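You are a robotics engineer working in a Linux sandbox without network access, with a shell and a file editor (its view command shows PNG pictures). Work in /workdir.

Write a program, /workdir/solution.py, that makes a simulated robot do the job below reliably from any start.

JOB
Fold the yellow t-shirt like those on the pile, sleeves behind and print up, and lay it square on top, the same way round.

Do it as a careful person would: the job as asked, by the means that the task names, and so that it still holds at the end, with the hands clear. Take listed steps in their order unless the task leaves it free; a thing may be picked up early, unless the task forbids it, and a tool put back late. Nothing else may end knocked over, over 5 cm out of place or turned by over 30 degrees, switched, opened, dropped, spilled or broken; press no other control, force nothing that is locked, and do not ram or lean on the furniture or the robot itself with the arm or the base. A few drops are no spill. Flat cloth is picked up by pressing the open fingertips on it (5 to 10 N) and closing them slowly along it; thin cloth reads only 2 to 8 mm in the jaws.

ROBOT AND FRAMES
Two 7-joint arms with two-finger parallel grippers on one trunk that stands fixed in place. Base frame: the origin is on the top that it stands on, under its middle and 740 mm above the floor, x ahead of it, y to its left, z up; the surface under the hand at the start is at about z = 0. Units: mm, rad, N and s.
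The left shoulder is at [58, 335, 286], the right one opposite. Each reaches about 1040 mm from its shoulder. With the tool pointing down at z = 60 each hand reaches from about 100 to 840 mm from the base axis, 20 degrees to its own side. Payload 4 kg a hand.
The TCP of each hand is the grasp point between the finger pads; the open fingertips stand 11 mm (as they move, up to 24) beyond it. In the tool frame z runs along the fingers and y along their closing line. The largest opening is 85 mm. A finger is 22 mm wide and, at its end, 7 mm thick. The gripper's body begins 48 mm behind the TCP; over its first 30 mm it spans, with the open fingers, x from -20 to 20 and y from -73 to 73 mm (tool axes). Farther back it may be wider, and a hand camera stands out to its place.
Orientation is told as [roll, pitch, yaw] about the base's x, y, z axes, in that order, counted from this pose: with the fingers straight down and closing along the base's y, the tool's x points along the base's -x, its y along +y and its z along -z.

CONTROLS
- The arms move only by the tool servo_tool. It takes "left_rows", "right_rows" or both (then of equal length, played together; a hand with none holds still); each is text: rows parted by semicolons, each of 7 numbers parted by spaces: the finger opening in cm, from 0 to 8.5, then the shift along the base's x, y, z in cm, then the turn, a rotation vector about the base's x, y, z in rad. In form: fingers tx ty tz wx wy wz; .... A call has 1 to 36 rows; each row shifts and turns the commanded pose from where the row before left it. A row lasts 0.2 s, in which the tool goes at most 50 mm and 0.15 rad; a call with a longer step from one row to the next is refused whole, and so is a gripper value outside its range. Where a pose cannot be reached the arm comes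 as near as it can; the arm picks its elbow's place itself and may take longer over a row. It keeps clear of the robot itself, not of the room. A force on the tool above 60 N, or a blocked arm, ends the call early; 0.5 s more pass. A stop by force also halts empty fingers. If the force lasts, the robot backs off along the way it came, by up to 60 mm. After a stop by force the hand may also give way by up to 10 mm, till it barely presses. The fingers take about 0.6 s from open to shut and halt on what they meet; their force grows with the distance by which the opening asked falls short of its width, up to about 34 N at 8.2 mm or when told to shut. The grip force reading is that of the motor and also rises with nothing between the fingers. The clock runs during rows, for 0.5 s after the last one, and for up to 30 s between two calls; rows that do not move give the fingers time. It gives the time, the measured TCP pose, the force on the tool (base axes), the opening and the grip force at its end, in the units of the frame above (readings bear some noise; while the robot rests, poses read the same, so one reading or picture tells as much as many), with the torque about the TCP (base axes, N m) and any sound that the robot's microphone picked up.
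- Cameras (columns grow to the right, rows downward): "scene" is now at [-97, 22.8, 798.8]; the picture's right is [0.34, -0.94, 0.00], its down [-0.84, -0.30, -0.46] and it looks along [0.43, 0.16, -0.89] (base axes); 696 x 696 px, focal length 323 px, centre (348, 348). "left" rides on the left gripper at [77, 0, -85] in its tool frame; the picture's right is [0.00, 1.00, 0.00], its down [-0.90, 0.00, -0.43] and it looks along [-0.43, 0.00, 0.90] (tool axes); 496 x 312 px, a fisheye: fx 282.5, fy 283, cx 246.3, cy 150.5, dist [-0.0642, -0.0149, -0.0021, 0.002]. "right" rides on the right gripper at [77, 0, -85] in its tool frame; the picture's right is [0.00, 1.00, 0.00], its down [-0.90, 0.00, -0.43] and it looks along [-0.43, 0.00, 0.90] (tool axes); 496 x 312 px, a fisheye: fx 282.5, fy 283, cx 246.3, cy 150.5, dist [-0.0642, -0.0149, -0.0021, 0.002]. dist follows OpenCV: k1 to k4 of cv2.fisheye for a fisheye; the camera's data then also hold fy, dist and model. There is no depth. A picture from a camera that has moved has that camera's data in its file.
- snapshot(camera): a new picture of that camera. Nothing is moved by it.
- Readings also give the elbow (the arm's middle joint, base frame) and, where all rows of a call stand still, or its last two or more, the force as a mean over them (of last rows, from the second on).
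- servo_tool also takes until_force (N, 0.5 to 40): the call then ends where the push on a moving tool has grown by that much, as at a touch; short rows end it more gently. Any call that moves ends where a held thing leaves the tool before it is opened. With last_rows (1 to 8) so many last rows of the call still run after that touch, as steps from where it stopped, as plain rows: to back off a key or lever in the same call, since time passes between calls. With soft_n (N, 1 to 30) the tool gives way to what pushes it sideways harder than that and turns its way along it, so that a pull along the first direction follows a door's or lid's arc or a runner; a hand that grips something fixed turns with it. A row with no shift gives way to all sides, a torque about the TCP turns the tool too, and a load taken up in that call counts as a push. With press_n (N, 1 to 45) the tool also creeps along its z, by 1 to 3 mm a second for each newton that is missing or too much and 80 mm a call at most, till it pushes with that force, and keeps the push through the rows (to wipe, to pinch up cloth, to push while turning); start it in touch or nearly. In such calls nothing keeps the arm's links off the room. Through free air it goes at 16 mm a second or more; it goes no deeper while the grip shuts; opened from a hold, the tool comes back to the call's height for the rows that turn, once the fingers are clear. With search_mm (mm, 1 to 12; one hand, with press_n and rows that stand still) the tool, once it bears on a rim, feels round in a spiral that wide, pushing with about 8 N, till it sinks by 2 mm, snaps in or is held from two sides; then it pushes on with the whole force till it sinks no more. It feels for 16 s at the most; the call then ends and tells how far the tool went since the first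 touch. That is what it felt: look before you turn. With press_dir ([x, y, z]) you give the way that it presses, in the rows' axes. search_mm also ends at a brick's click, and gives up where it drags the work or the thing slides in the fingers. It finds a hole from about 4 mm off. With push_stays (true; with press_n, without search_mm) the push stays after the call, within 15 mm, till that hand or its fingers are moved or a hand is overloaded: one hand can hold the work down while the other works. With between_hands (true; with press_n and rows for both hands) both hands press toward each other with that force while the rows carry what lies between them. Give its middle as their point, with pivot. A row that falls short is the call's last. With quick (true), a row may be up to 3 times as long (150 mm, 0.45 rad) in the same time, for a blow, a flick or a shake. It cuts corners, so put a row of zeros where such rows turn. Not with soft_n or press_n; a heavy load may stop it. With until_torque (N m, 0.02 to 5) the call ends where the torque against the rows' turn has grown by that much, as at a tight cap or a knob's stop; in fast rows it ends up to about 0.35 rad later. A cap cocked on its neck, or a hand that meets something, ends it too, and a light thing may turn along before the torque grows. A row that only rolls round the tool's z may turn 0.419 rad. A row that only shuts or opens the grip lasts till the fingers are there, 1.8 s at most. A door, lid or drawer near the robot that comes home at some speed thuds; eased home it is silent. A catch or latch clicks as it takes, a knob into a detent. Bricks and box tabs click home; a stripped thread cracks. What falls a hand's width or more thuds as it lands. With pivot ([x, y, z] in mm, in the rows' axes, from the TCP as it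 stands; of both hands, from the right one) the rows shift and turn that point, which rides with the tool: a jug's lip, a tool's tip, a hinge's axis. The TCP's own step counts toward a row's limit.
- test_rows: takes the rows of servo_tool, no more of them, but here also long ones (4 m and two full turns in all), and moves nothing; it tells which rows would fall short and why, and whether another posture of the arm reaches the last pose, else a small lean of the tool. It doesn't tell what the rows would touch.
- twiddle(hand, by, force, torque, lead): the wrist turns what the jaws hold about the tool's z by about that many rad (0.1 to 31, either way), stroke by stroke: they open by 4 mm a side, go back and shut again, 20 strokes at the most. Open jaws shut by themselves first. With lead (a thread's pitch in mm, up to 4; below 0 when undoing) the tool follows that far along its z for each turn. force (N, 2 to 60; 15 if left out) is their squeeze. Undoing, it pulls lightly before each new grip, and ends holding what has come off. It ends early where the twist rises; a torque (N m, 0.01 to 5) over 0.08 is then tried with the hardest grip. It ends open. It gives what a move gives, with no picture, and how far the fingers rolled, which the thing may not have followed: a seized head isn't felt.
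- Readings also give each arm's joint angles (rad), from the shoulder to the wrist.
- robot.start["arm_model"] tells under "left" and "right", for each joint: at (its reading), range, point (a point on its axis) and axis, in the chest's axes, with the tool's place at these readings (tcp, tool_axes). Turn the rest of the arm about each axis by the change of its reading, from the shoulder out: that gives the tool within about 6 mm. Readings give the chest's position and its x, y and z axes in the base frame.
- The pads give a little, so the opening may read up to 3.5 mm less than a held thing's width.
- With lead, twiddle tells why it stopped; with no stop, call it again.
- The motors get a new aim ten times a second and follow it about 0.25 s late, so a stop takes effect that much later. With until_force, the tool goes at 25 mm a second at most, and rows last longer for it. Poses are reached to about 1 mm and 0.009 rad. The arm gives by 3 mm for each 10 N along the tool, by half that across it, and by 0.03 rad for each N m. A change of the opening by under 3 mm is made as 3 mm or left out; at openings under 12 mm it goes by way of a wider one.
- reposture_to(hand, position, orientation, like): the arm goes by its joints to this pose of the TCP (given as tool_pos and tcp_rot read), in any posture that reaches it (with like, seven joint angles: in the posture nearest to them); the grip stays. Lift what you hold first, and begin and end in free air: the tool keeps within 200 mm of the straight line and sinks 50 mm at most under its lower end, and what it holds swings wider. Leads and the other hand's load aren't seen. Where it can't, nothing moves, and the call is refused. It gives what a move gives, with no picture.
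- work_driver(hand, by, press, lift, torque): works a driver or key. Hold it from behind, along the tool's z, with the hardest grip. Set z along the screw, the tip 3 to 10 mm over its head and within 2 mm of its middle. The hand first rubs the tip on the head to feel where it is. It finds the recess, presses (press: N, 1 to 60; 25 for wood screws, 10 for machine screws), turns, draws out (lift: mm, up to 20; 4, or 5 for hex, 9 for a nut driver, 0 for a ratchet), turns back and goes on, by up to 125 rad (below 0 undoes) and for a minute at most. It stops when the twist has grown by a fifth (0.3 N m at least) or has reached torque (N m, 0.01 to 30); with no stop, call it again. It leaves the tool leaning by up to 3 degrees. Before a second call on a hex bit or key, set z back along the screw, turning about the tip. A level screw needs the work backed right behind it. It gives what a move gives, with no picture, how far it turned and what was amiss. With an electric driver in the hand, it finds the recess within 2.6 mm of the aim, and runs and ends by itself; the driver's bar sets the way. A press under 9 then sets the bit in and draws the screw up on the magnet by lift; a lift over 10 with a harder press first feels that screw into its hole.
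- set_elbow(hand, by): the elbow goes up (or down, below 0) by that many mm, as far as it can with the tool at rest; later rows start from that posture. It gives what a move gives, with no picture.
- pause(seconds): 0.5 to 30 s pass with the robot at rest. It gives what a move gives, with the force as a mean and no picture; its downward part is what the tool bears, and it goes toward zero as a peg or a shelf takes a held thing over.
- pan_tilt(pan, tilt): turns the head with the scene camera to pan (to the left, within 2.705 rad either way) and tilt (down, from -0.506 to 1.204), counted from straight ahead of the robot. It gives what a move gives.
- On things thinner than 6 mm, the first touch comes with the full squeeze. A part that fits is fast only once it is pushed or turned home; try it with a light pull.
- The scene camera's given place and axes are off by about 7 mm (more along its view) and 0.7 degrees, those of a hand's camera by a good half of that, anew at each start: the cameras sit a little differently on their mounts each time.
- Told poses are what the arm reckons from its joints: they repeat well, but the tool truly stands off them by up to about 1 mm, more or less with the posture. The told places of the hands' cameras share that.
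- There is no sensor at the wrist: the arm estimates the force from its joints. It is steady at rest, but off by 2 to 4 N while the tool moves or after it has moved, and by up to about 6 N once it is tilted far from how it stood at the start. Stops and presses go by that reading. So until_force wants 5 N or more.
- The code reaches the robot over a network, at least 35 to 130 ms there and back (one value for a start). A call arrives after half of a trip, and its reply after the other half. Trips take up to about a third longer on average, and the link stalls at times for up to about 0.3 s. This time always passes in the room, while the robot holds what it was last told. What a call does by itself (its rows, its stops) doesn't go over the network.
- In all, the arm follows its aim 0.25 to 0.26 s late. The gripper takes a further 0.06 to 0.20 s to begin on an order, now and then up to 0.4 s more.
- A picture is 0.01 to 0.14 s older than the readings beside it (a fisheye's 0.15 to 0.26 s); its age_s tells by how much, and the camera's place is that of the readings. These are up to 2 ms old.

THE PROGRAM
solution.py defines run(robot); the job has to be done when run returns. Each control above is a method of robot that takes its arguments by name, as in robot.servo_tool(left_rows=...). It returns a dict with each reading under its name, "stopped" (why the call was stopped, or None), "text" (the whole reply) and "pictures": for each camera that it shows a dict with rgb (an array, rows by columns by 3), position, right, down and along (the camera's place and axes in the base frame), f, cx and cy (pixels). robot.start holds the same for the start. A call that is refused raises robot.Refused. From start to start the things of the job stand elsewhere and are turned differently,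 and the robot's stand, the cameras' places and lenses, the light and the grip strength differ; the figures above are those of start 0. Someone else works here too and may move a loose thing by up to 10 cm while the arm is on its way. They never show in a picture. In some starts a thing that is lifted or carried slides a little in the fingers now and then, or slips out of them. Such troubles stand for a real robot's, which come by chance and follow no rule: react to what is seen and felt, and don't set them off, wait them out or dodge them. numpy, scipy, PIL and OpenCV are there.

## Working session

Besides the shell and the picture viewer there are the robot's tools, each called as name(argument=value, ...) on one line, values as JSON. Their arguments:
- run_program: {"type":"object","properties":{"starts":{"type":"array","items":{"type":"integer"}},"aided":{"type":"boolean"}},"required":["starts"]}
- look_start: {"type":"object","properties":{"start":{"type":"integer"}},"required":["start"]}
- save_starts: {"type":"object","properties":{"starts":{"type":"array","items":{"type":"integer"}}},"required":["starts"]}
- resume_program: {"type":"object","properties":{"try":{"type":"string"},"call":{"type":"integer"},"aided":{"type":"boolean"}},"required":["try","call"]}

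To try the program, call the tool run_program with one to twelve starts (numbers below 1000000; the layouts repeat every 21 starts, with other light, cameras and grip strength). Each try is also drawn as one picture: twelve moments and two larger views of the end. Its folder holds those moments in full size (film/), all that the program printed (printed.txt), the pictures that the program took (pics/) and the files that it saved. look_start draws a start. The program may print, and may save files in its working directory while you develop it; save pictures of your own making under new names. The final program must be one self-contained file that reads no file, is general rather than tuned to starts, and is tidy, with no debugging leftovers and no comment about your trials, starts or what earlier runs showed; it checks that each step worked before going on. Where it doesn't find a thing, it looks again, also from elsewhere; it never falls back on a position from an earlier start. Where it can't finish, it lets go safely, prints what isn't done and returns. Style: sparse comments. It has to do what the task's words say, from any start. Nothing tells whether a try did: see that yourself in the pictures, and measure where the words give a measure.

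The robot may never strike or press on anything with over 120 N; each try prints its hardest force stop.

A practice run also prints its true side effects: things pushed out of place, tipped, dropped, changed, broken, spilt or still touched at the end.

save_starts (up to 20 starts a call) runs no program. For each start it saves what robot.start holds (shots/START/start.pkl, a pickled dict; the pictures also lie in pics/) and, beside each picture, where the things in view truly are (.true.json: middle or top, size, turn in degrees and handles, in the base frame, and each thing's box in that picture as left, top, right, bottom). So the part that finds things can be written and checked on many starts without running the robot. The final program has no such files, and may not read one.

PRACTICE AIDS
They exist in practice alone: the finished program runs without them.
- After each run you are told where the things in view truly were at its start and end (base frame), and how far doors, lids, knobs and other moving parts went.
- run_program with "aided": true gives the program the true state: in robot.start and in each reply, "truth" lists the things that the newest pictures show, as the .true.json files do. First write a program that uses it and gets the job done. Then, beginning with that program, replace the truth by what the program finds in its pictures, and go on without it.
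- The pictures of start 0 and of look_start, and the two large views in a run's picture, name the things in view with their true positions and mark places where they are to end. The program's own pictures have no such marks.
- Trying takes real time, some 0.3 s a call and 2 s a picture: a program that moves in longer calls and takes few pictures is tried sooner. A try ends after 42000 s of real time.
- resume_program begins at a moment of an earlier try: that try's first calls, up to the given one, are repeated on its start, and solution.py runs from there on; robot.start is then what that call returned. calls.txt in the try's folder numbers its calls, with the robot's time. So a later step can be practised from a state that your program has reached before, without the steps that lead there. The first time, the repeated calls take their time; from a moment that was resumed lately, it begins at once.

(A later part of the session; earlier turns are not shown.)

```bash
cd /workdir && cat src/c_arms.py
```

```text
# ---------------------------------------------------------------- moving the arms

# A path is an array of poses with two more columns: how firmly the jaws are to stay level, and the stage.
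FIRM, STAGE = 7, 8
APPROACH, DOWN, PINCH, CARRY, RELEASE, RETURN = range(6)
LEANS = grid(np.arange(-1.25, 1.3, 0.125), np.arange(-1.25, 1.3, 0.125))
LEANS = LEANS[norm(LEANS) < 1.26]
LEAN_STEPS = np.float32(norm(LEANS[:, None] - LEANS) ** 2)
NIP_OPENING = 38.0
UNSAFE = 1e5


def node(p, stage, firm=0.0):
    return np.r_[p[:7], firm, stage]


def halved(run):
    """A run of things with the middles between them put in."""
    twice = np.repeat(run, 2, axis=0)
    return (twice[1:] + twice[:-1]) / 2


def refined(paths):
    """The paths of the hands with nodes put in between, the same number for each."""
    counts = np.max([np.ceil(norm(np.diff(p[:, :3], axis=0)) / 94) for p in paths.values()], 0)
    stages = next(iter(paths.values()))[1:, STAGE]
    free = (stages == APPROACH) | (stages == RETURN)
    counts = np.maximum(counts, np.where(free, 4, 1)).astype(int)
    result = {}
    for hand, path in paths.items():
        nodes, base = [path[:1]], SHOULDER[hand][:2]
        for a, b, count, skirt in zip(path, path[1:], counts, free):
            leg = np.linspace(a, b, count + 1)[1:]
            leg[:, STAGE] = b[STAGE]
            leg[:-1, FIRM] = min(a[FIRM], b[FIRM])
            if skirt:
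                least = min(270, norm(a[:2] - base), norm(b[:2] - base))
                out = leg[:, :2] - base
                leg[:, :2] = base + unit(out) * np.maximum(norm(out), least)[:, None]
            nodes.append(leg)
        result[hand] = np.vstack(nodes)
    return result


class Track:
    """One hand's path, with what each lean of the tool would cost at each node."""

    def __init__(self, room, hand, path, extra=0.0, sway=np.zeros((1, 3))):
        self.room, self.hand, self.path, self.extra = room, hand, path, extra
        self.poses = np.repeat(path[:, None, :7], len(LEANS), 1).astype(np.float32)
        # In a pinch both fingertips have to bear, so the tool leans only about the jaws' closing line.
        closing = perp(way(path[:, None, 3])) * np.isin(path[:, STAGE], (DOWN, PINCH))[:, None, None]
        tipped = dot(LEANS - path[:, None, 4:6], closing)
        self.poses[..., 4:6] = LEANS - closing * tipped[..., None]
        self.balls = arm_balls(hand, self.poses, sway[:, None]).astype(np.float32)
        self.cost = self.node_costs(self.poses, self.balls) + over(np.abs(tipped) - 0.09, 0.05)
        for end in (0, -1):
            self.cost[end] = np.where(np.arange(len(LEANS)) == norm(LEANS - path[end, 4:6]).argmin(), 0, 1e4)
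        self.bound = self.rating(self.cost.min(1))

    def node_costs(self, poses, balls):
        off = poses[..., 4:6] - self.path[:, None, 4:6]
        tipped = dot(off, perp(way(self.path[:, None, 3])))
        leaning = 1.5 * norm(off) ** 2 + self.path[:, FIRM, None] * (tipped ** 2 + 0.3 * norm(off) ** 2)
        return self.room.pose_cost(self.hand, poses, balls) + leaning

    def rating(self, costs):
        return self.extra + costs.max() + 0.1 * costs.sum()

    def solve(self, others=None):
        """The cheapest smooth run of leans clear of the other arm's balls, as (path, balls, cost)."""
        cost = self.cost
        if others is not None:
            clash = clash_cost(self.balls, others[:, None].astype(np.float32))
            cost = cost + np.vstack([0 * clash[:1], clash[1:]])
        steps = norm(np.diff(self.path[:, :3], axis=0))
        total, came_from = cost[0], []
        for step, here in zip(steps, cost[1:]):
            through = np.float32(total - total.min()) + LEAN_STEPS * np.float32(900 / (step + 4))
            came_from.append(through.argmin(1))
            total = through[np.arange(len(LEANS)), came_from[-1]] + here
        picks = [total.argmin()]
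        for back in came_from[::-1]:
            picks.append(back[picks[-1]])
        index = np.arange(len(cost)), np.array(picks[::-1])
        path = self.path.copy()
        path[1:-1, 4:6] = self.poses[index][1:-1, 4:6]
        x, y, _ = tool_axes(path)
        path[1:-1, 2] += (10 * np.abs(x[:, 2]) + (path[:, 6] / 2 + 4) * np.abs(y[:, 2]))[1:-1]
        return path, self.balls[index], self.rating(cost[index])

    def judge(self, path, balls, others, strain):
        """The cost of a solved path with the arm as it will really stand."""
        costs = self.node_costs(path[:, None], balls[:, None])[:, 0] + clash_cost(balls, others) + strain
        intrusion = self.room.intrusion(balls)
        gaps = clearance(halved(balls), halved(np.broadcast_to(others, balls.shape)))
        unsafe = intrusion[1:].max() > max(10, intrusion[0]) or gaps[1:].min() < min(-8, gaps[0] - 3)
        return self.rating(costs[1:]) + UNSAFE * unsafe


class Arms:
    def __init__(self, robot):
        self.robot, self.reading = robot, robot.start
        self.opening = {hand: min(self.reading[hand + "_width"], 85.0) for hand in HANDS}
        self.room = self.home = None
        self.mount, self.chains = {}, {}
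        for hand in HANDS:
            self.chains[hand] = Chain(robot.start["arm_model"][hand], robot.start["chest position"])
            camera, p = robot.start["pictures"][hand], self.pose(hand)
            axes = np.array(tool_axes(p))
            self.mount[hand] = dict(camera, position=axes @ (camera["position"] - p[:3]),
                                    **{name: axes @ camera[name] for name in ("right", "down", "along")})

    def pose(self, hand):
        turn = Rotation.from_euler("xyz", self.reading[hand + "_tcp_rot"])
        z = turn.apply(-UP)
        lean = unit(z[:2]) * np.arccos(np.clip(-z[2], -1, 1))
        tip = np.array(self.reading[hand + "_tool_pos"]) + TIP * z
        yaw = heading((Rotation.from_rotvec([-lean[1], lean[0], 0]) * turn).apply([-1, 0, 0]))
        wound = azimuth(hand, tip) + self.joints(hand)[6] * SENSE[hand]
        return pose(tip, tip[2], wound + wrap(yaw - wound), self.opening[hand], lean)

    def joints(self, hand):
        return np.array(self.reading[hand + "_joint angles"], float)

    def balls(self, hand):
        p = self.pose(hand)
        return arm_balls(hand, p, self.reading[hand + "_elbow"] - arm_balls(hand, p)[ELBOW])

    def holds(self, hand, least=0.8):
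        return self.opening[hand] < 20 and self.reading[hand + "_width"] > least

    def picture(self, name, reply=None):
        """A camera's picture, with the parts of the robot that may hide things in it."""
        camera = (reply or self.robot.snapshot(camera=name))["pictures"][name]
        parts = [MAST]
        for hand in HANDS:
            chain = np.vstack([np.c_[self.balls(hand), BALL_RADII], (*SHOULDER[hand][:2], 20, 45)])
            if hand != name:
                p = self.pose(hand)
                _, y, z = tool_axes(p)
                parts.append([(*(p[:3] - back * z + side * y), 24) for back in (25, 60) for side in (-48, 48)])
            parts.append(along_line(chain[ELBOW if hand == name else 0:], 35))
        return dict(camera, rgb=balanced(camera["rgb"]), robot=np.vstack(parts))

    def rows(self, paths, step, turn, paced=True):
        """Rows of servo_tool that lead from the present poses through the paths, at a pace the joints can keep."""
        def between(poses):
            x, y, z = tool_axes(poses)
            turns = Rotation.from_matrix(np.stack([x, y, z], -1))
            return np.c_[poses[1:, 6] / 10, np.diff(poses[:, :3] - TIP * z, axis=0) / 10,
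                         (turns[1:] * turns[:-1].inv()).as_rotvec()]

        paths = {hand: np.vstack([self.pose(hand), path[:, :7]]) for hand, path in paths.items()}
        needs = [self.chains[hand].course(self.joints(hand), path)[2][1:] if paced else np.abs(np.diff(path[:, 3])) / 2
                 for hand, path in paths.items()]
        rows = {hand: [] for hand in paths}
        for i, count in enumerate(1 + np.max(needs, 0).astype(int)):
            while True:
                legs = {hand: between(np.linspace(path[i], path[i + 1], count + 1)) for hand, path in paths.items()}
                if all(norm(leg[:, 1:4]).max() * 10 <= step and norm(leg[:, 4:]).max() <= turn
                       for leg in legs.values()):
                    break
                count += 1
            for hand, leg in legs.items():
                leg[:, 0] = paths[hand][i + 1, 6] / 10
                rows[hand].extend(leg)
        return rows

    @staticmethod
    def as_text(rows):
        return {hand + "_rows": "; ".join(" ".join(f"{v:.4f}" for v in row) for row in hand_rows)
                for hand, hand_rows in rows.items()}

    def play(self, rows, **options):
        """Returns why the arms stopped early, or None."""
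        for first in range(0, len(next(iter(rows.values()))), 36):
            part = {hand: hand_rows[first:first + 36] for hand, hand_rows in rows.items()}
            self.reading = self.robot.servo_tool(**self.as_text(part), **options)
            if self.reading["stopped"]:
                for hand in rows:
                    if f"{hand} hand" in self.reading["stopped"] and "something outside" in self.reading["stopped"]:
                        self.room.widen_margin(self.balls(hand))
                return self.reading["stopped"]
            self.opening.update({hand: hand_rows[-1][0] * 10 for hand, hand_rows in part.items()})
        return None

    def follow(self, paths, quick=False, slack=10.0, pace=1.0):
        """Moves through the paths; returns why the hands did not arrive, or None."""
        for _ in range(2):
            stopped = (self.play(self.rows(paths, 125, 0.42), quick=True) if quick
                       else self.play(self.rows(paths, 48 * pace, 0.145 * pace)))
            if stopped:
                return stopped
            if all(norm(self.pose(hand)[:3] - path[-1, :3]) < slack for hand, path in paths.items()):
                return None
            paths, quick = self.still_ahead(paths), False
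        return "a hand fell short"

    def still_ahead(self, paths):
        gaps = sum(norm(path[:, :3] - self.pose(hand)[:3]) for hand, path in paths.items())
        first = min(gaps.argmin() + 1, len(gaps) - 1)
        return {hand: path[first:] for hand, path in paths.items()}

    def in_reach(self, paths):
        paths = {hand: path[path[:, STAGE] < RETURN][1:] for hand, path in paths.items()}
        count = len(next(iter(paths.values())))
        keep = np.unique(np.linspace(0, count - 1, min(count, 33)).round().astype(int))
        rows = self.rows({hand: path[keep] for hand, path in paths.items()}, 1000, 3, False)
        try:
            return "fall short" not in self.robot.test_rows(**self.as_text(rows))["text"]
        except self.robot.Refused:
            return True

    def fitted(self, tracks):
        """The leans of the tracks fitted to each other, as (cost, paths)."""
        if len(tracks) == 1:
            (hand, track), = tracks.items()
            path, _, cost = track.solve(self.balls(OTHER[hand])[None])
            return cost, {hand: path}
        balls = {hand: track.solve()[1] for hand, track in tracks.items()}
        # The first pass yields only half of the way, so that both hands share the dodging.
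        balls["left"] = (balls["left"] + tracks["left"].solve(balls["right"])[1]) / 2
        paths, costs = {}, {}
        for hand in ("right", "left", "right"):
            paths[hand], balls[hand], costs[hand] = tracks[hand].solve(balls[OTHER[hand]])
        return sum(costs.values()), paths

    def joined(self, tracks, bearable):
        """The best paths for the tracks, as (cost, paths), allowing for how the elbows will sway on them."""
        plans = []
        for _ in range(3):
            hoped, paths = self.fitted(tracks)
            balls, sway, strain = {hand: self.balls(hand) for hand in HANDS}, {}, {}
            for hand, path in paths.items():
                elbows, strain[hand], _ = self.chains[hand].course(self.joints(hand), path)
                sway[hand] = elbows - arm_balls(hand, path)[:, ELBOW]
                balls[hand] = arm_balls(hand, path, sway[hand])
            cost = sum(tracks[hand].judge(path, balls[hand], balls[OTHER[hand]], strain[hand])
                       for hand, path in paths.items())
            plans.append((cost, paths))
            if cost < hoped + 4 or hoped > bearable + 10:
                break
            tracks = {hand: Track(self.room, hand, track.path, track.extra, sway[hand]) for hand, track in tracks.items()}
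        return min(plans, key=lambda plan: plan[0])

    def move(self, goals, bearable=UNSAFE):
        """A move through free air; returns why the hands did not arrive, or None."""
        paths = refined({hand: np.array([node(self.pose(hand), APPROACH), node(goal, APPROACH)])
                         for hand, goal in goals.items()})
        cost, paths = self.joined({hand: Track(self.room, hand, path) for hand, path in paths.items()}, bearable)
        if cost >= bearable:
            return "the way is not clear"
        return self.follow({hand: path[1:] for hand, path in paths.items()}, quick=True)

    def straighten(self, hand):
        """Brings a swayed elbow back over the line from the shoulder to the wrist."""
        p, joints = self.pose(hand), self.joints(hand)
        balls = arm_balls(hand, p)
        if abs(joints[2]) < 0.3 or self.room.intrusion(balls) > 0:
            return
        out = azimuth(hand, balls[WRIST])
        tilt = np.arcsin(dot(balls[ELBOW, :2] - SHOULDER[hand][:2], way(out)) / UPPER_ARM)
        like = [SENSE[hand] * out, tilt, 0, joints[3], 0, joints[5], SENSE[hand] * (p[3] - out)]
        with contextlib.suppress(self.robot.Refused):
            self.reading = self.robot.reposture_to(hand=hand, position=list(self.reading[hand + "_tool_pos"]),
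                                                   orientation=list(self.reading[hand + "_tcp_rot"]),
                                                   like=[float(angle) for angle in like])

    def settle_in(self, room):
        """Chooses for each hand a place to wait, as far out to its own side as the room allows."""
        self.room, self.home = room, {}
        for hand in HANDS:
            angles = np.arange(-1.4, 1.45, 0.1)
            poses = np.array([pose(SHOULDER[hand][:2] + 390 * way(a), 200, a, 85) for a in angles])
            balls = arm_balls(hand, poses)
            cost = room.pose_cost(hand, poses, balls) + over(room.intrusion(balls) + 40, 15)
            self.home[hand] = poses[np.argmin(cost + np.abs(angles + 0.7 * SENSE[hand]))]

    def go_home(self):
        low = {hand: self.pose(hand)[None] + np.eye(7)[2] * 90 for hand in HANDS if self.pose(hand)[2] < 80}
        if low:
            self.follow(low)
        for hands in (HANDS, HANDS[:1], HANDS[1:], HANDS[:1]):
            away = {hand: self.home[hand] for hand in hands if norm(self.pose(hand)[:4] - self.home[hand][:4]) > 12}
            if away:
                self.move(away)
            for hand in hands:
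                self.straighten(hand)

    def let_go(self):
        """Sets down what the hands hold, well within the table, and takes them clear."""
        holding = [hand for hand in HANDS if self.holds(hand)]
        if holding and self.pose(holding[0])[2] > 130:
            if len(holding) == 1:
                self.move({OTHER[holding[0]]: self.home[OTHER[holding[0]]]})
            middle, xy = np.mean([self.pose(hand)[:2] for hand in holding], 0), self.room.map.xy
            cost = self.room.heap_cost + (norm(xy - middle) / 200) ** 2
            shift = np.r_[xy.reshape(-1, 2)[cost.argmin()] - middle, np.zeros(5)]
            self.move({hand: self.pose(hand) + shift for hand in holding})
            self.move({hand: pose(self.pose(hand), 110, self.pose(hand)[3], 0, self.pose(hand)[4:6]) for hand in holding})
        closed = [hand for hand in HANDS if self.opening[hand] < 20]
        if closed:
            self.play({hand: [[5, 0, 0, 0, 0, 0, 0]] * 4 for hand in closed})
        self.go_home()


class Grip:
    """A pinch across the cloth's edge: one finger on the cloth, the other outside it and lower by the tilt.

    Strictness is the cost of a skew.
    """

    def __init__(self, edge, out, depth=28.0, z=0.0, strictness=2.0, tilt=0.0):
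        self.out, self.z, self.strictness, self.tilt = unit(out), z, strictness, tilt
        self.at = edge - self.out * depth


def errand_tracks(arms, errand):
    """For each hand of {hand: (grip, route)} the best ways to turn its jaws; a route's yaws count from the pinch."""
    paths = {}
    for hand, (grip, route) in errand.items():
        over_it = pose(grip.at + grip.out * NIP_OPENING / 2, grip.z + 90, 0, NIP_OPENING)
        on_it = pose(over_it, grip.z + 7, 0, NIP_OPENING)
        paths[hand] = np.array([node(arms.pose(hand), APPROACH), node(over_it, APPROACH, 5), node(on_it, DOWN, grip.strictness),
                                node(pose(grip.at, grip.z + 4, 0, 0), PINCH, grip.strictness), *route,
                                node(arms.home[hand], RETURN)])
    paths, tracks = refined(paths), {}
    for hand, path in paths.items():
        grip, stage = errand[hand][0], path[:, STAGE]
        reached, leaving = np.argmax(stage == DOWN) - 1, np.argmax(stage == RETURN) - 1
        tracks[hand] = []
        for skew, half_turns in itertools.product((0, -0.35, 0.35, -0.75, 0.75, -1.15, 1.15, -1.57, 1.57), range(-2, 3)):
            extra = grip.strictness * (abs(skew) + skew ** 2)
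            if len(tracks[hand]) == 4 and extra > tracks[hand][2].bound:
                break
            turned = path.copy()
            turned[reached:leaving + 1, 3] += heading(perp(grip.out)) + half_turns * np.pi + skew
            turned[:reached + 1, 3] = np.linspace(path[0, 3], turned[reached, 3], reached + 1)
            turned[leaving:, 3] = np.linspace(turned[leaving, 3], path[-1, 3], len(path) - leaving)
            wound = np.abs(turned[:, 3] - azimuth(hand, turned)).max()
            if wound < 3.0:
                out = way(heading(grip.out) + skew)
                turned[reached:reached + 2, :2] = grip.at + out * NIP_OPENING / 2
                turned[reached:reached + 3, 4:6] = -out * grip.tilt
                tracks[hand].append(Track(arms.room, hand, turned, extra + 0.05 * wound))
                tracks[hand] = sorted(tracks[hand], key=lambda track: track.bound)[:4]
    return tracks


Plan = collections.namedtuple("Plan", "cost paths errand")


def choose_plan(arms, errands, good=12.0, bearable=150.0):
    """The plan for the best of (cost, errand) that the robot says it can follow, or None."""
    plans = []
    for extra, errand in errands:
        tracks, best = errand_tracks(arms, errand), bearable
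        for picked in sorted(itertools.product(*tracks.values()), key=lambda p: sum(t.bound for t in p))[:8]:
            if sum(track.bound for track in picked) < best:
                plan = Plan(*arms.joined(dict(zip(tracks, picked)), best), errand)
                if plan.cost < good:
                    if arms.in_reach(plan.paths):
                        return plan
                elif plan.cost < bearable:
                    plans.append((extra + plan.cost, plan))
                    best = min(best, plan.cost + 5)
    return next((plan for _, plan in sorted(plans, key=lambda pair: pair[0])[:14] if arms.in_reach(plan.paths)), None)


def pinch(arms, open_at, shut_at):
    """Presses the open fingers down and shuts them, the inner one staying in place.

    A hand that gets too little tries again deeper in the cloth; returns each hand's shift.
    """
    inward = {hand: unit(shut_at[hand][:2] - open_at[hand][:2]) for hand in open_at}
    hands, shifts = list(open_at), {}
    for wider in (0, 10, 20):
        opening, again, rows = NIP_OPENING + wider, {}, {}
        for hand in hands:
            shifts[hand] = inward[hand] * 0.9 * wider
            deeper = open_at[hand][:7] + np.r_[inward[hand] * 0.4 * wider, np.zeros(5)]
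            again[hand] = np.array([arms.pose(hand) + np.eye(7)[2] * 8, deeper + np.eye(7)[2] * 25, deeper])
            again[hand][:, 6] = 25, opening, opening
            rows[hand] = [[opening / 10, 0, 0, 0, 0, 0, 0]] * 4
            rows[hand] += [[opening / 60 * left, *inward[hand] * opening / 120, 0, 0, 0, 0] for left in range(5, -1, -1)]
        if wider:
            arms.follow(again, slack=14)
        trouble = arms.play(rows, press_n=10, press_dir=[0, 0, -1])
        hands = [hand for hand in hands if not arms.holds(hand, 1.85)]
        if trouble or not hands:
            break
    if trouble or not all(arms.holds(hand) for hand in open_at):
        raise Setback(trouble or "the pinch came up empty")
    return shifts


def carry_out(arms, paths, pace):
    """Pinches the cloth, takes it along the paths and lets go of it."""
    def part(*stages):
        return {hand: path[1:][np.isin(path[1:, STAGE], stages)] for hand, path in paths.items()}

    trouble = arms.follow(part(APPROACH), quick=True) or arms.follow(part(DOWN), slack=14)
    if trouble:
        raise Setback(trouble)
    shifts = pinch(arms, *({hand: path[-1] for hand, path in part(stage).items()} for stage in (DOWN, PINCH)))
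    carry, leave = part(CARRY), part(RELEASE)
    for hand, shift in shifts.items():
        back = unit(carry[hand][-1, :2] - leave[hand][-1, :2]) * norm(shift)
        carry[hand][:, :2] += np.linspace(shift, back, len(carry[hand]))
        leave[hand][:, :2] += back
    trouble = arms.follow(carry, pace=pace)
    if not trouble and not all(arms.holds(hand) for hand in paths):
        trouble = "the cloth slipped out"
    trouble = trouble or arms.follow(leave, slack=25)
    if trouble:
        raise Setback(trouble)
    arms.follow(part(RETURN), quick=True)
    arms.go_home()


# ---------------------------------------------------------------- routes

def release(xy, z, turn, out, lean=(0.0, 0.0), stroke=36.0):
    """Opens the jaws and strokes the pinched edge down flat on the way out."""
    return [node(pose(xy + out * 6, z + 2, turn, 24, lean), RELEASE, 3),
            node(pose(xy + out * 12, z + 3, turn, 24, lean), RELEASE, 3),
            node(pose(xy + out * stroke, z + 10, turn, 24, lean), RELEASE, 1),
            node(pose(xy + out * stroke, z + 90, turn, 24), RELEASE)]


def fold_route(grip, end, z):
    """Takes a pinched edge over in an arc."""
    middle, half = (grip.at + end) / 2, (grip.at - end) / 2
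    route = [node(pose(middle + half * np.cos(a), 4 + 0.8 * norm(half) * np.sin(a) + (z - 4) * a / np.pi, 0,
                       0, unit(half) * 0.25 * a / np.pi), CARRY, grip.strictness / 2)
             for a in np.linspace(0, np.pi, 7)[1:]]
    return route + release(end, z, 0, -unit(half), unit(half) * 0.25)


def haul_errand(grips, sides, lift_over, target, length, floors=(0.0, 0.0), drag=45.0, stroke=36.0, firm=0.0, turn=0.0):
    """Lifts the cloth till it hangs, and draws it out so that it trails from the target along its v.

    The floors are the heights at which its lower end and the hands come down.
    """
    start = np.mean([grip.at for grip in grips.values()], 0)
    if len(grips) == 2:
        bar = grips["left"].at - grips["right"].at
        turn = wrap(heading(target.u * sides["left"]) - np.pi / 2) - wrap(heading(bar) - np.pi / 2)
    base, floor = max(grip.z for grip in grips.values()), floors[1]
    top, touch = length + max(floor + 35, base + 20, 45), target(0, length + drag)
    steps = [(start + (lift_over - start) * 0.2, base + 0.3 * length, 0), (lift_over, top, 0)]
    count = 1 + int(abs(turn) / 0.45)
    steps += [(lift_over + (touch - lift_over) * k / count, top, turn * k / count) for k in range(1, count + 1)]
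    steps += [(touch - target.v * 12, floors[0] + length - 12, turn), (target(0, 40), floor + 32, turn),
              (target.origin, floor + 10, turn)]
    errand = {}
    for hand, grip in grips.items():
        arm = grip.at - start
        route = [node(pose(centre + norm(arm) * way(heading(arm) + angle), z, angle), CARRY, firm)
                 for centre, z, angle in steps]
        route[-1][FIRM] = max(firm, 3)
        errand[hand] = grip, route + release(route[-1][:2], floor + 8, turn, -target.v, stroke=stroke)
    return errand


def draw_route(grip, end):
    """Draws a pinched edge along, just above what it lies on."""
    route = [node(pose(xy, grip.z + rise, 0), CARRY, 5)
             for xy, rise in ((grip.at + grip.out * 10, 22), (end - grip.out * 10, 22), (end, 10))]
    return route + release(end, grip.z + 8, 0, grip.out, stroke=26)
```

```bash
cd /workdir && cat src/b_room.py src/d_cloth.py
```

```text
# ---------------------------------------------------------------- the room

MAST = np.array([(0, 0, 20, 54), (0, 0, 90, 32), (0, 0, 150, 32), (0, 0, 210, 32), (5, 0, 270, 34),
                 (-50, 0, 330, 30), (-70, 0, 400, 30), (-85, 0, 470, 30)], float)
BASES = {hand: np.array([(*SHOULDER[hand][:2], z, 52) for z in (30, 95, 160, 225, 286)]) for hand in HANDS}


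class Room:
    """The table, what stands round it and what lies on it."""

    def __init__(self, pictures):
        view = TopView((-700, -1150), (1100, 1150), 0, 4)
        for picture in pictures:
            view.add(picture)
        red, green = view.colours()
        greenish = (red < -0.12) & (green > 0.08) & (norm(view.xy - (250, 0)) < 400)
        if greenish.sum() < 2000:
            raise Stuck("the table is not in sight")
        unlike = np.hypot(red - np.median(red[greenish]), green - np.median(green[greenish]))
        felt = cv2.morphologyEx((unlike < 0.13).astype(np.uint8), cv2.MORPH_OPEN, disc(2))
        parts = [part for part in pieces(felt, 600) if np.median(unlike[part]) < 0.075]
        centre, size, turn = cv2.minAreaRect(view.xy[np.any(parts, 0)])
        angle = np.radians(turn) + (size[0] < size[1]) * np.pi / 2
        self.normals = way(angle + np.arange(4) * np.pi / 2)
        self.edges = self.normals @ centre + np.tile([max(size), min(size)], 2) / 2
        corners = cv2.boxPoints((centre, size, turn))
        self.low, self.high = corners.min(0) - 80, corners.max(0) + 80

        # A long side counts as walled unless grey floor shows beyond it; a near wall takes on the felt's green.
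        tint = [self.tint_beyond(view, green - red, side) for side in (1, 3)]
        self.open = np.array([False, tint[0] < tint[1] - 0.08, False, tint[1] < tint[0] - 0.08])
        self.walls = self.edges + np.where(self.open, 400, [130, 32, 130, 32])

        bare = ~view.grown(view.quality == 0, 16) & (self.beyond_edge(view.xy).max(-1) < -14)
        for garment in pieces(view.yellow(), 250):
            bare &= ~view.grown(view.hull(view.xy[garment]), 30)
        coloured = bare & (unlike > 0.3) & (np.hypot(red, green) > 0.3)
        self.clutter = [view.xy[part] for part in pieces(view.grown(coloured, 12), 150)]

        self.map = TopView(self.low - 200, self.high + 200, 0, 10)
        self.pile = None
        self.chart()

    def beyond_edge(self, xy):
        return xy @ self.normals.T - self.edges

    def tint_beyond(self, view, greenness, side):
        band = Frame(self.normals[side] * self.edges[side], heading(self.normals[side]))
        places = band.world(grid(np.arange(-450, 450, 10), np.arange(50, 200, 10)))
        places = places[view.read(view.quality, places) > 0.01]
        return np.median(view.read(greenness, places)) if len(places) > 100 else np.nan

    def note_pile(self, pile, top):
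        self.pile, self.pile_top = pile, top
        self.chart()

    def pile_outline(self, margin=0.0):
        side = PACK_HALF_WIDTH + margin
        return self.pile.world([(-side, PACK_FOLD - margin), (side, PACK_FOLD - margin),
                                (side, PACK_TOP + margin), (-side, PACK_TOP + margin)])

    def pile_gap(self, xy):
        """How far places lie outside the pile's edges."""
        middle = (0, (PACK_FOLD + PACK_TOP) / 2)
        return (np.abs(self.pile.local(xy) - middle) - (PACK_HALF_WIDTH, (PACK_TOP - PACK_FOLD) / 2)).max(-1)

    def chart(self):
        """Maps of how high things stand, and of what it costs to lay, pinch, carry and heap cloth at a place."""
        xy = self.map.xy
        taken = norm(xy - MAST[0, :2]) < 58
        for hand in HANDS:
            taken |= norm(xy - SHOULDER[hand][:2]) < 50
        self.height = np.full(taken.shape, -50.0, np.float32)
        things = [(points, 25) for points in self.clutter]
        if self.pile is not None:
            things.append((self.pile_outline(3), self.pile_top))
        for points, top in things:
            taken |= self.map.hull(points)
            self.height[self.map.grown(self.map.hull(points), 25)] = top
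        room, beyond = self.map.distance(taken), self.beyond_edge(xy)
        self.cloth_cost = (over(32 - room, 20) + over(70 - xy[..., 0], 90)
                           + over(beyond - np.where(self.open, 5, -15), np.where(self.open, 50, 18)).sum(-1))
        self.pinch_cost = over(70 - room, 22) + over(beyond + np.where(self.open, 15, 45), 20).sum(-1)
        self.fall_cost = over(beyond[..., self.walls - self.edges > 60] + 110, 45).sum(-1)
        self.heap_cost = self.fall_cost + over(170 - room, 35) + over(beyond.max(-1) + 150, 35) + over(200 - xy[..., 0], 40)

    def lookup(self, table, xy):
        where = np.clip(np.round(self.map.pixel(xy)).astype(int), 0, np.array(table.shape[1::-1]) - 1)
        return table[where[..., 1], where[..., 0]]

    def intrusion(self, balls):
        """How far an arm reaches into the margin kept from the walls and the table top."""
        (x, y, z), radii = np.moveaxis(balls[..., :MOVING - 1, :], -1, 0), BALL_RADII[:MOVING - 1]
        walls = np.max([x * a + y * b - wall for (a, b), wall in zip(self.normals, self.walls)], 0)
        return np.maximum((walls + radii + 20 * (np.arange(MOVING - 1) == ELBOW)).max(-1), (radii + 25 - z)[..., 2:].max(-1))

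    def widen_margin(self, balls):
        """Takes the wall nearest to a blocked arm to be nearer still."""
        depth = (balls[:MOVING, :2] @ self.normals.T - self.walls + BALL_RADII[:MOVING, None]).max(0)
        if depth.max() > -60:
            self.walls[depth.argmax()] += min(depth.max(), 0) - 15

    def pose_cost(self, hand, p, balls):
        fixed, gripper = np.vstack([MAST, BASES[OTHER[hand]]]), balls[..., :PALM, :]
        sunk = self.lookup(self.height, gripper[..., :2]) + BALL_RADII[:PALM] - gripper[..., 2]
        return (joint_cost(hand, p, balls) + over(self.intrusion(balls), 4) + over(sunk.max(-1) + 6, 3)
                + clash_cost(balls, fixed[:, :3], fixed[:, 3])
                + clash_cost(balls, BASES[hand][:, :3], BASES[hand][:, 3], WRIST))


# ---------------------------------------------------------------- the pile

def pack_match(view, yellow, centre, angles):
    """How well the outline of a folded shirt round this print fits, for each angle."""
    half = along_line(PACK_OUTLINE, 6)
    out = -perp(unit(np.gradient(half, axis=0)))
    rim, out = (np.vstack([part, part * (-1, 1)]) for part in (half, out))
    frames = Frame(centre, angles[:, None])
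    return np.mean([np.sign(-d) * view.read(yellow, frames.world(rim + d * out)).mean(1)
                    for d in (-12, -7, -4, -1.5, 1.5, 4, 7, 12)], 0) * 2


def find_packs(view):
    """Folded shirts with their print up, as (match, frame at the print, radius of the print)."""
    yellow, found = view.garments().astype(np.float32), []
    blue = cv2.morphologyEx(view.blue().astype(np.uint8), cv2.MORPH_CLOSE, disc(5 / view.step))
    for ring in pieces(blue, 1200 / view.step ** 2):
        hull = cv2.convexHull(view.xy[ring])
        moments = cv2.moments(hull)
        radius = np.sqrt(moments["m00"] / np.pi)
        if not 0.8 < radius / PRINT_RADIUS < 1.3:
            continue
        centre = np.array([moments["m10"], moments["m01"]]) / moments["m00"]
        angles = np.radians(np.arange(0, 360, 0.5))
        match = ndimage.gaussian_filter1d(pack_match(view, yellow, centre, angles), 3, mode="wrap")
        found.append((match.max(), Frame(centre, angles[match.argmax()]), radius))
    return sorted(found, key=lambda pack: -pack[0])


# ---------------------------------------------------------------- the shirt

class Cloth:
    """The loose shirt as seen from above."""

    def __init__(self, view, mask):
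        self.view, self.mask = view, mask
        self.gap = view.distance(mask)
        self.points = view.xy[mask][::5].astype(float)
        self.centre = self.points.mean(0)
        self.face_up = (view.blue() & mask).sum() * view.step ** 2 > 400
        contour = max(cv2.findContours(mask.astype(np.uint8), cv2.RETR_EXTERNAL, cv2.CHAIN_APPROX_NONE)[0], key=len)
        contour = contour[::1 if cv2.contourArea(contour, True) > 0 else -1, 0] * view.step + view.low
        contour = ndimage.gaussian_filter1d(contour, 2, axis=0, mode="wrap")
        self.rim = along_line(np.vstack([contour, contour[:1]]), 3)
        ahead, behind = np.roll(self.rim, -9, 0) - self.rim, self.rim - np.roll(self.rim, 9, 0)
        self.bend = wrap(heading(ahead) - heading(behind))
        self.out = -perp(unit(unit(ahead) + unit(behind)))
        peaks = self.bend == ndimage.maximum_filter1d(self.bend, 17, mode="wrap")
        self.corners = np.flatnonzero(peaks & (self.bend > 0.5))

    def stretch(self, first, last):
        """The outline from one index to another, anticlockwise."""
        return self.rim[(first + np.arange((last - first) % len(self.rim) + 1)) % len(self.rim)]

    def slimness(self, corner, radius):
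        """Near 1 for a narrow tip that sticks out, near 0 on a straight edge."""
        inside = (norm(self.points - self.rim[corner]) < radius).sum() * 5 * self.view.step ** 2
        return 1 - 2 * inside / (np.pi * radius ** 2)

    def reach(self, frame, u=None, v=None, side=1, width=8.0):
        """How far the cloth goes to one side along the line with this u, or with this v."""
        uv = frame.local(self.points)
        across, along = (uv[:, 0] - u, uv[:, 1]) if v is None else (uv[:, 1] - v, uv[:, 0])
        along = side * along[np.abs(across) < width]
        if len(along) < 10:
            raise Setback("the shirt is not where it should be")
        return side * np.partition(along, -3)[-3]

    def fit(self, frame, marks):
        """The frame moved so that these (u, v) lie on the outline, and how far off each of them is."""
        middle = marks.mean(0)

        def moved(x):
            turned = Frame((0, 0), frame.angle + x[2] / 200)
            return Frame(frame(*middle) + x[:2] - turned(*middle), turned.angle)

        def misses(x):
            return self.view.read(self.gap, moved(x).world(marks)).astype(float)

        x = optimize.least_squares(misses, np.zeros(3), lambda at: optimize.approx_fprime(at, misses, 0.7),
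                                   loss="soft_l1", f_scale=5).x
        return moved(x), misses(x)

    def hem(self):
        """The frame at the middle of the hem and the hem's width, if both its corners show."""
        found = []
        for first, last in itertools.permutations(self.corners, 2):
            a, b = self.rim[first], self.rim[last]
            width, inward = norm(b - a), perp(unit(b - a))
            if not 265 < width < 342 or np.abs(dot(self.stretch(first, last) - a, inward)).max() > 23:
                continue
            sides = [self.rim[(corner + step * 35) % len(self.rim)] - self.rim[corner]
                     for corner, step in ((first, -1), (last, 1))]
            squares = dot(np.array(sides), inward) / 105
            if squares.min() > 0.66 and squares.mean() > 0.81:
                found.append((squares.min() - abs(width - 305) / 200, Frame((a + b) / 2, heading(inward)), width))
        return max(found, key=lambda hem: hem[0])[1:] if found else None

    def flat_frame(self, hem):
        """The shirt's frame if it lies spread out, else None."""
        frame, misses = self.fit(hem, outline_marks(HALF_WIDTH, HALF_WIDTH))
        uv = frame.local(self.points)
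        sleeves = [self.reach(frame, v=300, side=side, width=35) * side for side in (-1, 1)]
        lengths = np.array([self.reach(frame, u=u, side=-1) for u in (-120, 0, 120)])
        stray = np.abs(uv[uv[:, 1] < 200, 0]).max(initial=0) - HALF_WIDTH
        flat = np.abs(misses).max() < 14 and stray < 20 and min(sleeves) > 168 and np.abs(lengths + 5).max() < 18
        return frame if flat else None

    def strip_frame(self, frame):
        """The frame moved onto the middle line between two long creases."""
        heights = np.arange(40, 390, 40)
        for _ in range(2):
            slope, offset = np.polyfit(heights, self.sides(frame, heights).mean(0), 1)
            frame = Frame(frame(offset, 0), frame.angle + np.arctan(slope))
        return Frame(frame(0, np.median(self.ends(frame)[1]) - LENGTH + 3), frame.angle)

    def sides(self, frame, heights):
        """The u of the outline at these v, for the lower side and for the upper one."""
        return np.array([[self.reach(frame, v=v, side=side) for v in heights] for side in (-1, 1)])

    def ends(self, frame, middle=0.0):
        """The v of the outline near the middle, for the lower end and for the upper one."""
        return np.array([[self.reach(frame, u=middle + u, side=side) for u in (-50, 0, 50)] for side in (-1, 1)])


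def outline_marks(minus, plus):
    """Points of the sides, shoulders and collar that show while the shirt spans u from -minus to plus."""
    top = along_line(HALF_OUTLINE[5:], 10)
    marks = []
    for side, span in ((-1, minus), (1, plus)):
        half = [(u, v) for u, v in top if u < span - 18]
        if span == HALF_WIDTH:
            half += [(HALF_WIDTH + v / 52, v) for v in np.arange(45, 230, 15)]
        marks.append(np.array(half) * (side, 1))
    return np.vstack(marks)


# ---------------------------------------------------------------- choosing where to lay the shirt

HEM_LINE, SLEEVE_LINE, HALF_FOLD, HEM_GOAL, CORNER_U = 69.0, 85.0, 227.0, 408.0, 62.0
HEM_HOLD, HEM_HANG, PACK_HOLD = 16.0, 412.0, -52.0


class Layout:
    """Quick estimates of how well the hands can work at places, for many places at once."""

    def __init__(self, room):
        self.room = room
        cells = room.map.xy[1::3, 1::3]
        near = room.beyond_edge(cells).max(-1) < 180
        leans = LEANS[(np.round(LEANS / 0.125) % 2 == 0).all(1)]
        self.tables, tops = {}, cv2.dilate(room.height, disc(3))
        for hand, z in itertools.product(HANDS, (10, 440)):
            poses = np.zeros((near.sum(), len(leans), 7), np.float32)
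            poses[..., :2], poses[..., 4:6] = cells[near][:, None], leans
            poses[..., 2] = np.maximum(z, room.lookup(tops, cells[near]) + 10)[:, None]
            poses[..., 3] = azimuth(hand, poses)
            balls = arm_balls(hand, poses).astype(np.float32)
            balls[..., CAMERA, :] = balls[..., PALM, None, :]
            table = np.full(near.shape, 60.0)
            cost = room.pose_cost(hand, poses, balls) + (4 if z < 100 else 1) * norm(leans) ** 2
            table[near] = np.minimum(cost.min(1), 60)
            table = cv2.GaussianBlur(cv2.resize(table, room.map.quality.shape[::-1]), (0, 0), 1.3)
            self.tables[hand, z < 100] = table + 0.3 * ((norm(room.map.xy - SHOULDER[hand][:2]) - 450) / 150) ** 2
        places = grid(*(np.arange(low, high, 20) for low, high in zip(room.low, room.high)))
        places = places[room.lookup(np.minimum(self.tables["left", True], self.tables["right", True]), places) < 8]
        places = places[room.beyond_edge(places).max(-1) < 0]
        angles = heading(room.normals[0]) + np.arange(24) * np.pi / 12
        self.spots = Frame(np.repeat(places, len(angles), 0), np.tile(angles, len(places)))

    def hand_cost(self, hand, xy, low=True):
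        return self.room.lookup(self.tables[hand, low], xy)

    def pinch_cost(self, *places):
        return sum(self.room.lookup(self.room.pinch_cost, xy) for xy in places)

    def cloth_cost(self, frames, outline):
        outline = np.asarray(outline, float)
        rim = along_line(np.vstack([outline, outline[:1]]), 45)
        inner = (rim[::3] + outline.mean(0)) / 2
        return sum(self.room.lookup(self.room.cloth_cost, frames(u, v)) for u, v in np.vstack([rim, inner]))

    def pair_cost(self, left, right, low=True):
        a, b = SHOULDER["left"][:2], SHOULDER["right"][:2]
        gap = np.minimum(gap_to_segment(left, b, right), gap_to_segment(right, a, left))
        crossed = ((dot(perp(left - a), b - a) * dot(perp(left - a), right - a) < 0)
                   & (dot(perp(right - b), a - b) * dot(perp(right - b), left - b) < 0))
        # Hands that are close together have to turn their cameras away from each other.
        wound = sum(np.minimum(over(np.abs(wrap(heading(own - other) - azimuth(hand, own))) - 2.3, 0.25), 5)
                    for hand, own, other in (("left", left, right), ("right", right, left)))
        return (self.hand_cost("left", left, low) + self.hand_cost("right", right, low)
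                + over(135 - np.where(crossed, -30, gap), 28) + wound * (norm(left - right) < 170))

    def either_way(self, first, second):
        """Costs of two runs of places with the left hand on the first, and with it on the second."""
        return np.array([sum(map(self.pair_cost, a, b)) for a, b in ((first, second), (second, first))])

    def pile_cost(self, short):
        """Of laying the packet so far short of its place on the pile, for either way of the hands."""
        return self.either_way(*[[self.room.pile(s * CORNER_U, v + short) for v in (PACK_HOLD, 140)] for s in (1, -1)])

    def shortfalls(self):
        """How far short the packet may be laid, to be drawn on by one hand; the best first."""
        return sorted((0, 70, 120, 170), key=lambda short: self.pile_cost(short).min() + (short > 0) * 35 + short / 20)

    def place_cost(self, f):
        """Of a shirt lying in this frame, to be pinched there and turned to the pile's direction."""
        return (self.cloth_cost(f, OUTLINE) + 2 * wrap(f.angle - self.room.pile.angle - np.pi) ** 2
                + sum(self.pinch_cost(f(s * 145, 25), f(s * 195, 295), f(s * CORNER_U, -10)) for s in (-1, 1)))

    def folding_cost(self, f, short):
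        """Of the hands' work on a shirt that lies face down in this frame."""
        cost = self.either_way(*[[f(s * CORNER_U, 20), f(s * CORNER_U, HEM_GOAL)] for s in (-1, 1)]).min(0)
        for s in (-1, 1):
            cost = cost + self.either_way([f(s * 135, 25), f(s * 40, 25)], [f(s * 190, 295), f(-s * 10, 295)]).min(0)
        here, there = self.either_way(*[[f(s * CORNER_U, HALF_FOLD + 20)] for s in (-1, 1)]), self.pile_cost(short)
        return cost + np.minimum(*(2 * a + b for a, b in zip(here, there - there.min())))

    def lay_cost(self, sides, half, length):
        """Of drawing the cloth out at each spot, with the hands on these sides of it."""
        f = self.spots
        cost = self.room.lookup(self.room.fall_cost, f(0, length + 45)) * (1.0 if len(sides) == 1 else 0.15)
        for v, low in ((-20, True), (length + 45, False)):
            places = {hand: f(side * half, v) for hand, side in sides.items()}
            cost = cost + (self.pair_cost(places["left"], places["right"], low) if len(sides) == 2
                           else sum(self.hand_cost(hand, xy, low) for hand, xy in places.items()))
        return cost

    def hem_lay_cost(self):
        return np.minimum(*(self.lay_cost(dict(zip(HANDS, signs)), HALF_WIDTH - HEM_HOLD, HEM_HANG)
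                            for signs in ((1, -1), (-1, 1))))

    def near(self, spot, distance):
        return (norm(self.spots.origin - spot.origin) < distance) & (np.abs(wrap(self.spots.angle - spot.angle)) < 0.3)

    def best_spots(self, cost, count, apart=50):
        """Indices of the cheapest spots that are unlike each other."""
        for _ in range(count):
            best = cost.argmin()
            yield best
            cost = np.where(self.near(self.spots[best], apart), np.inf, cost)
```

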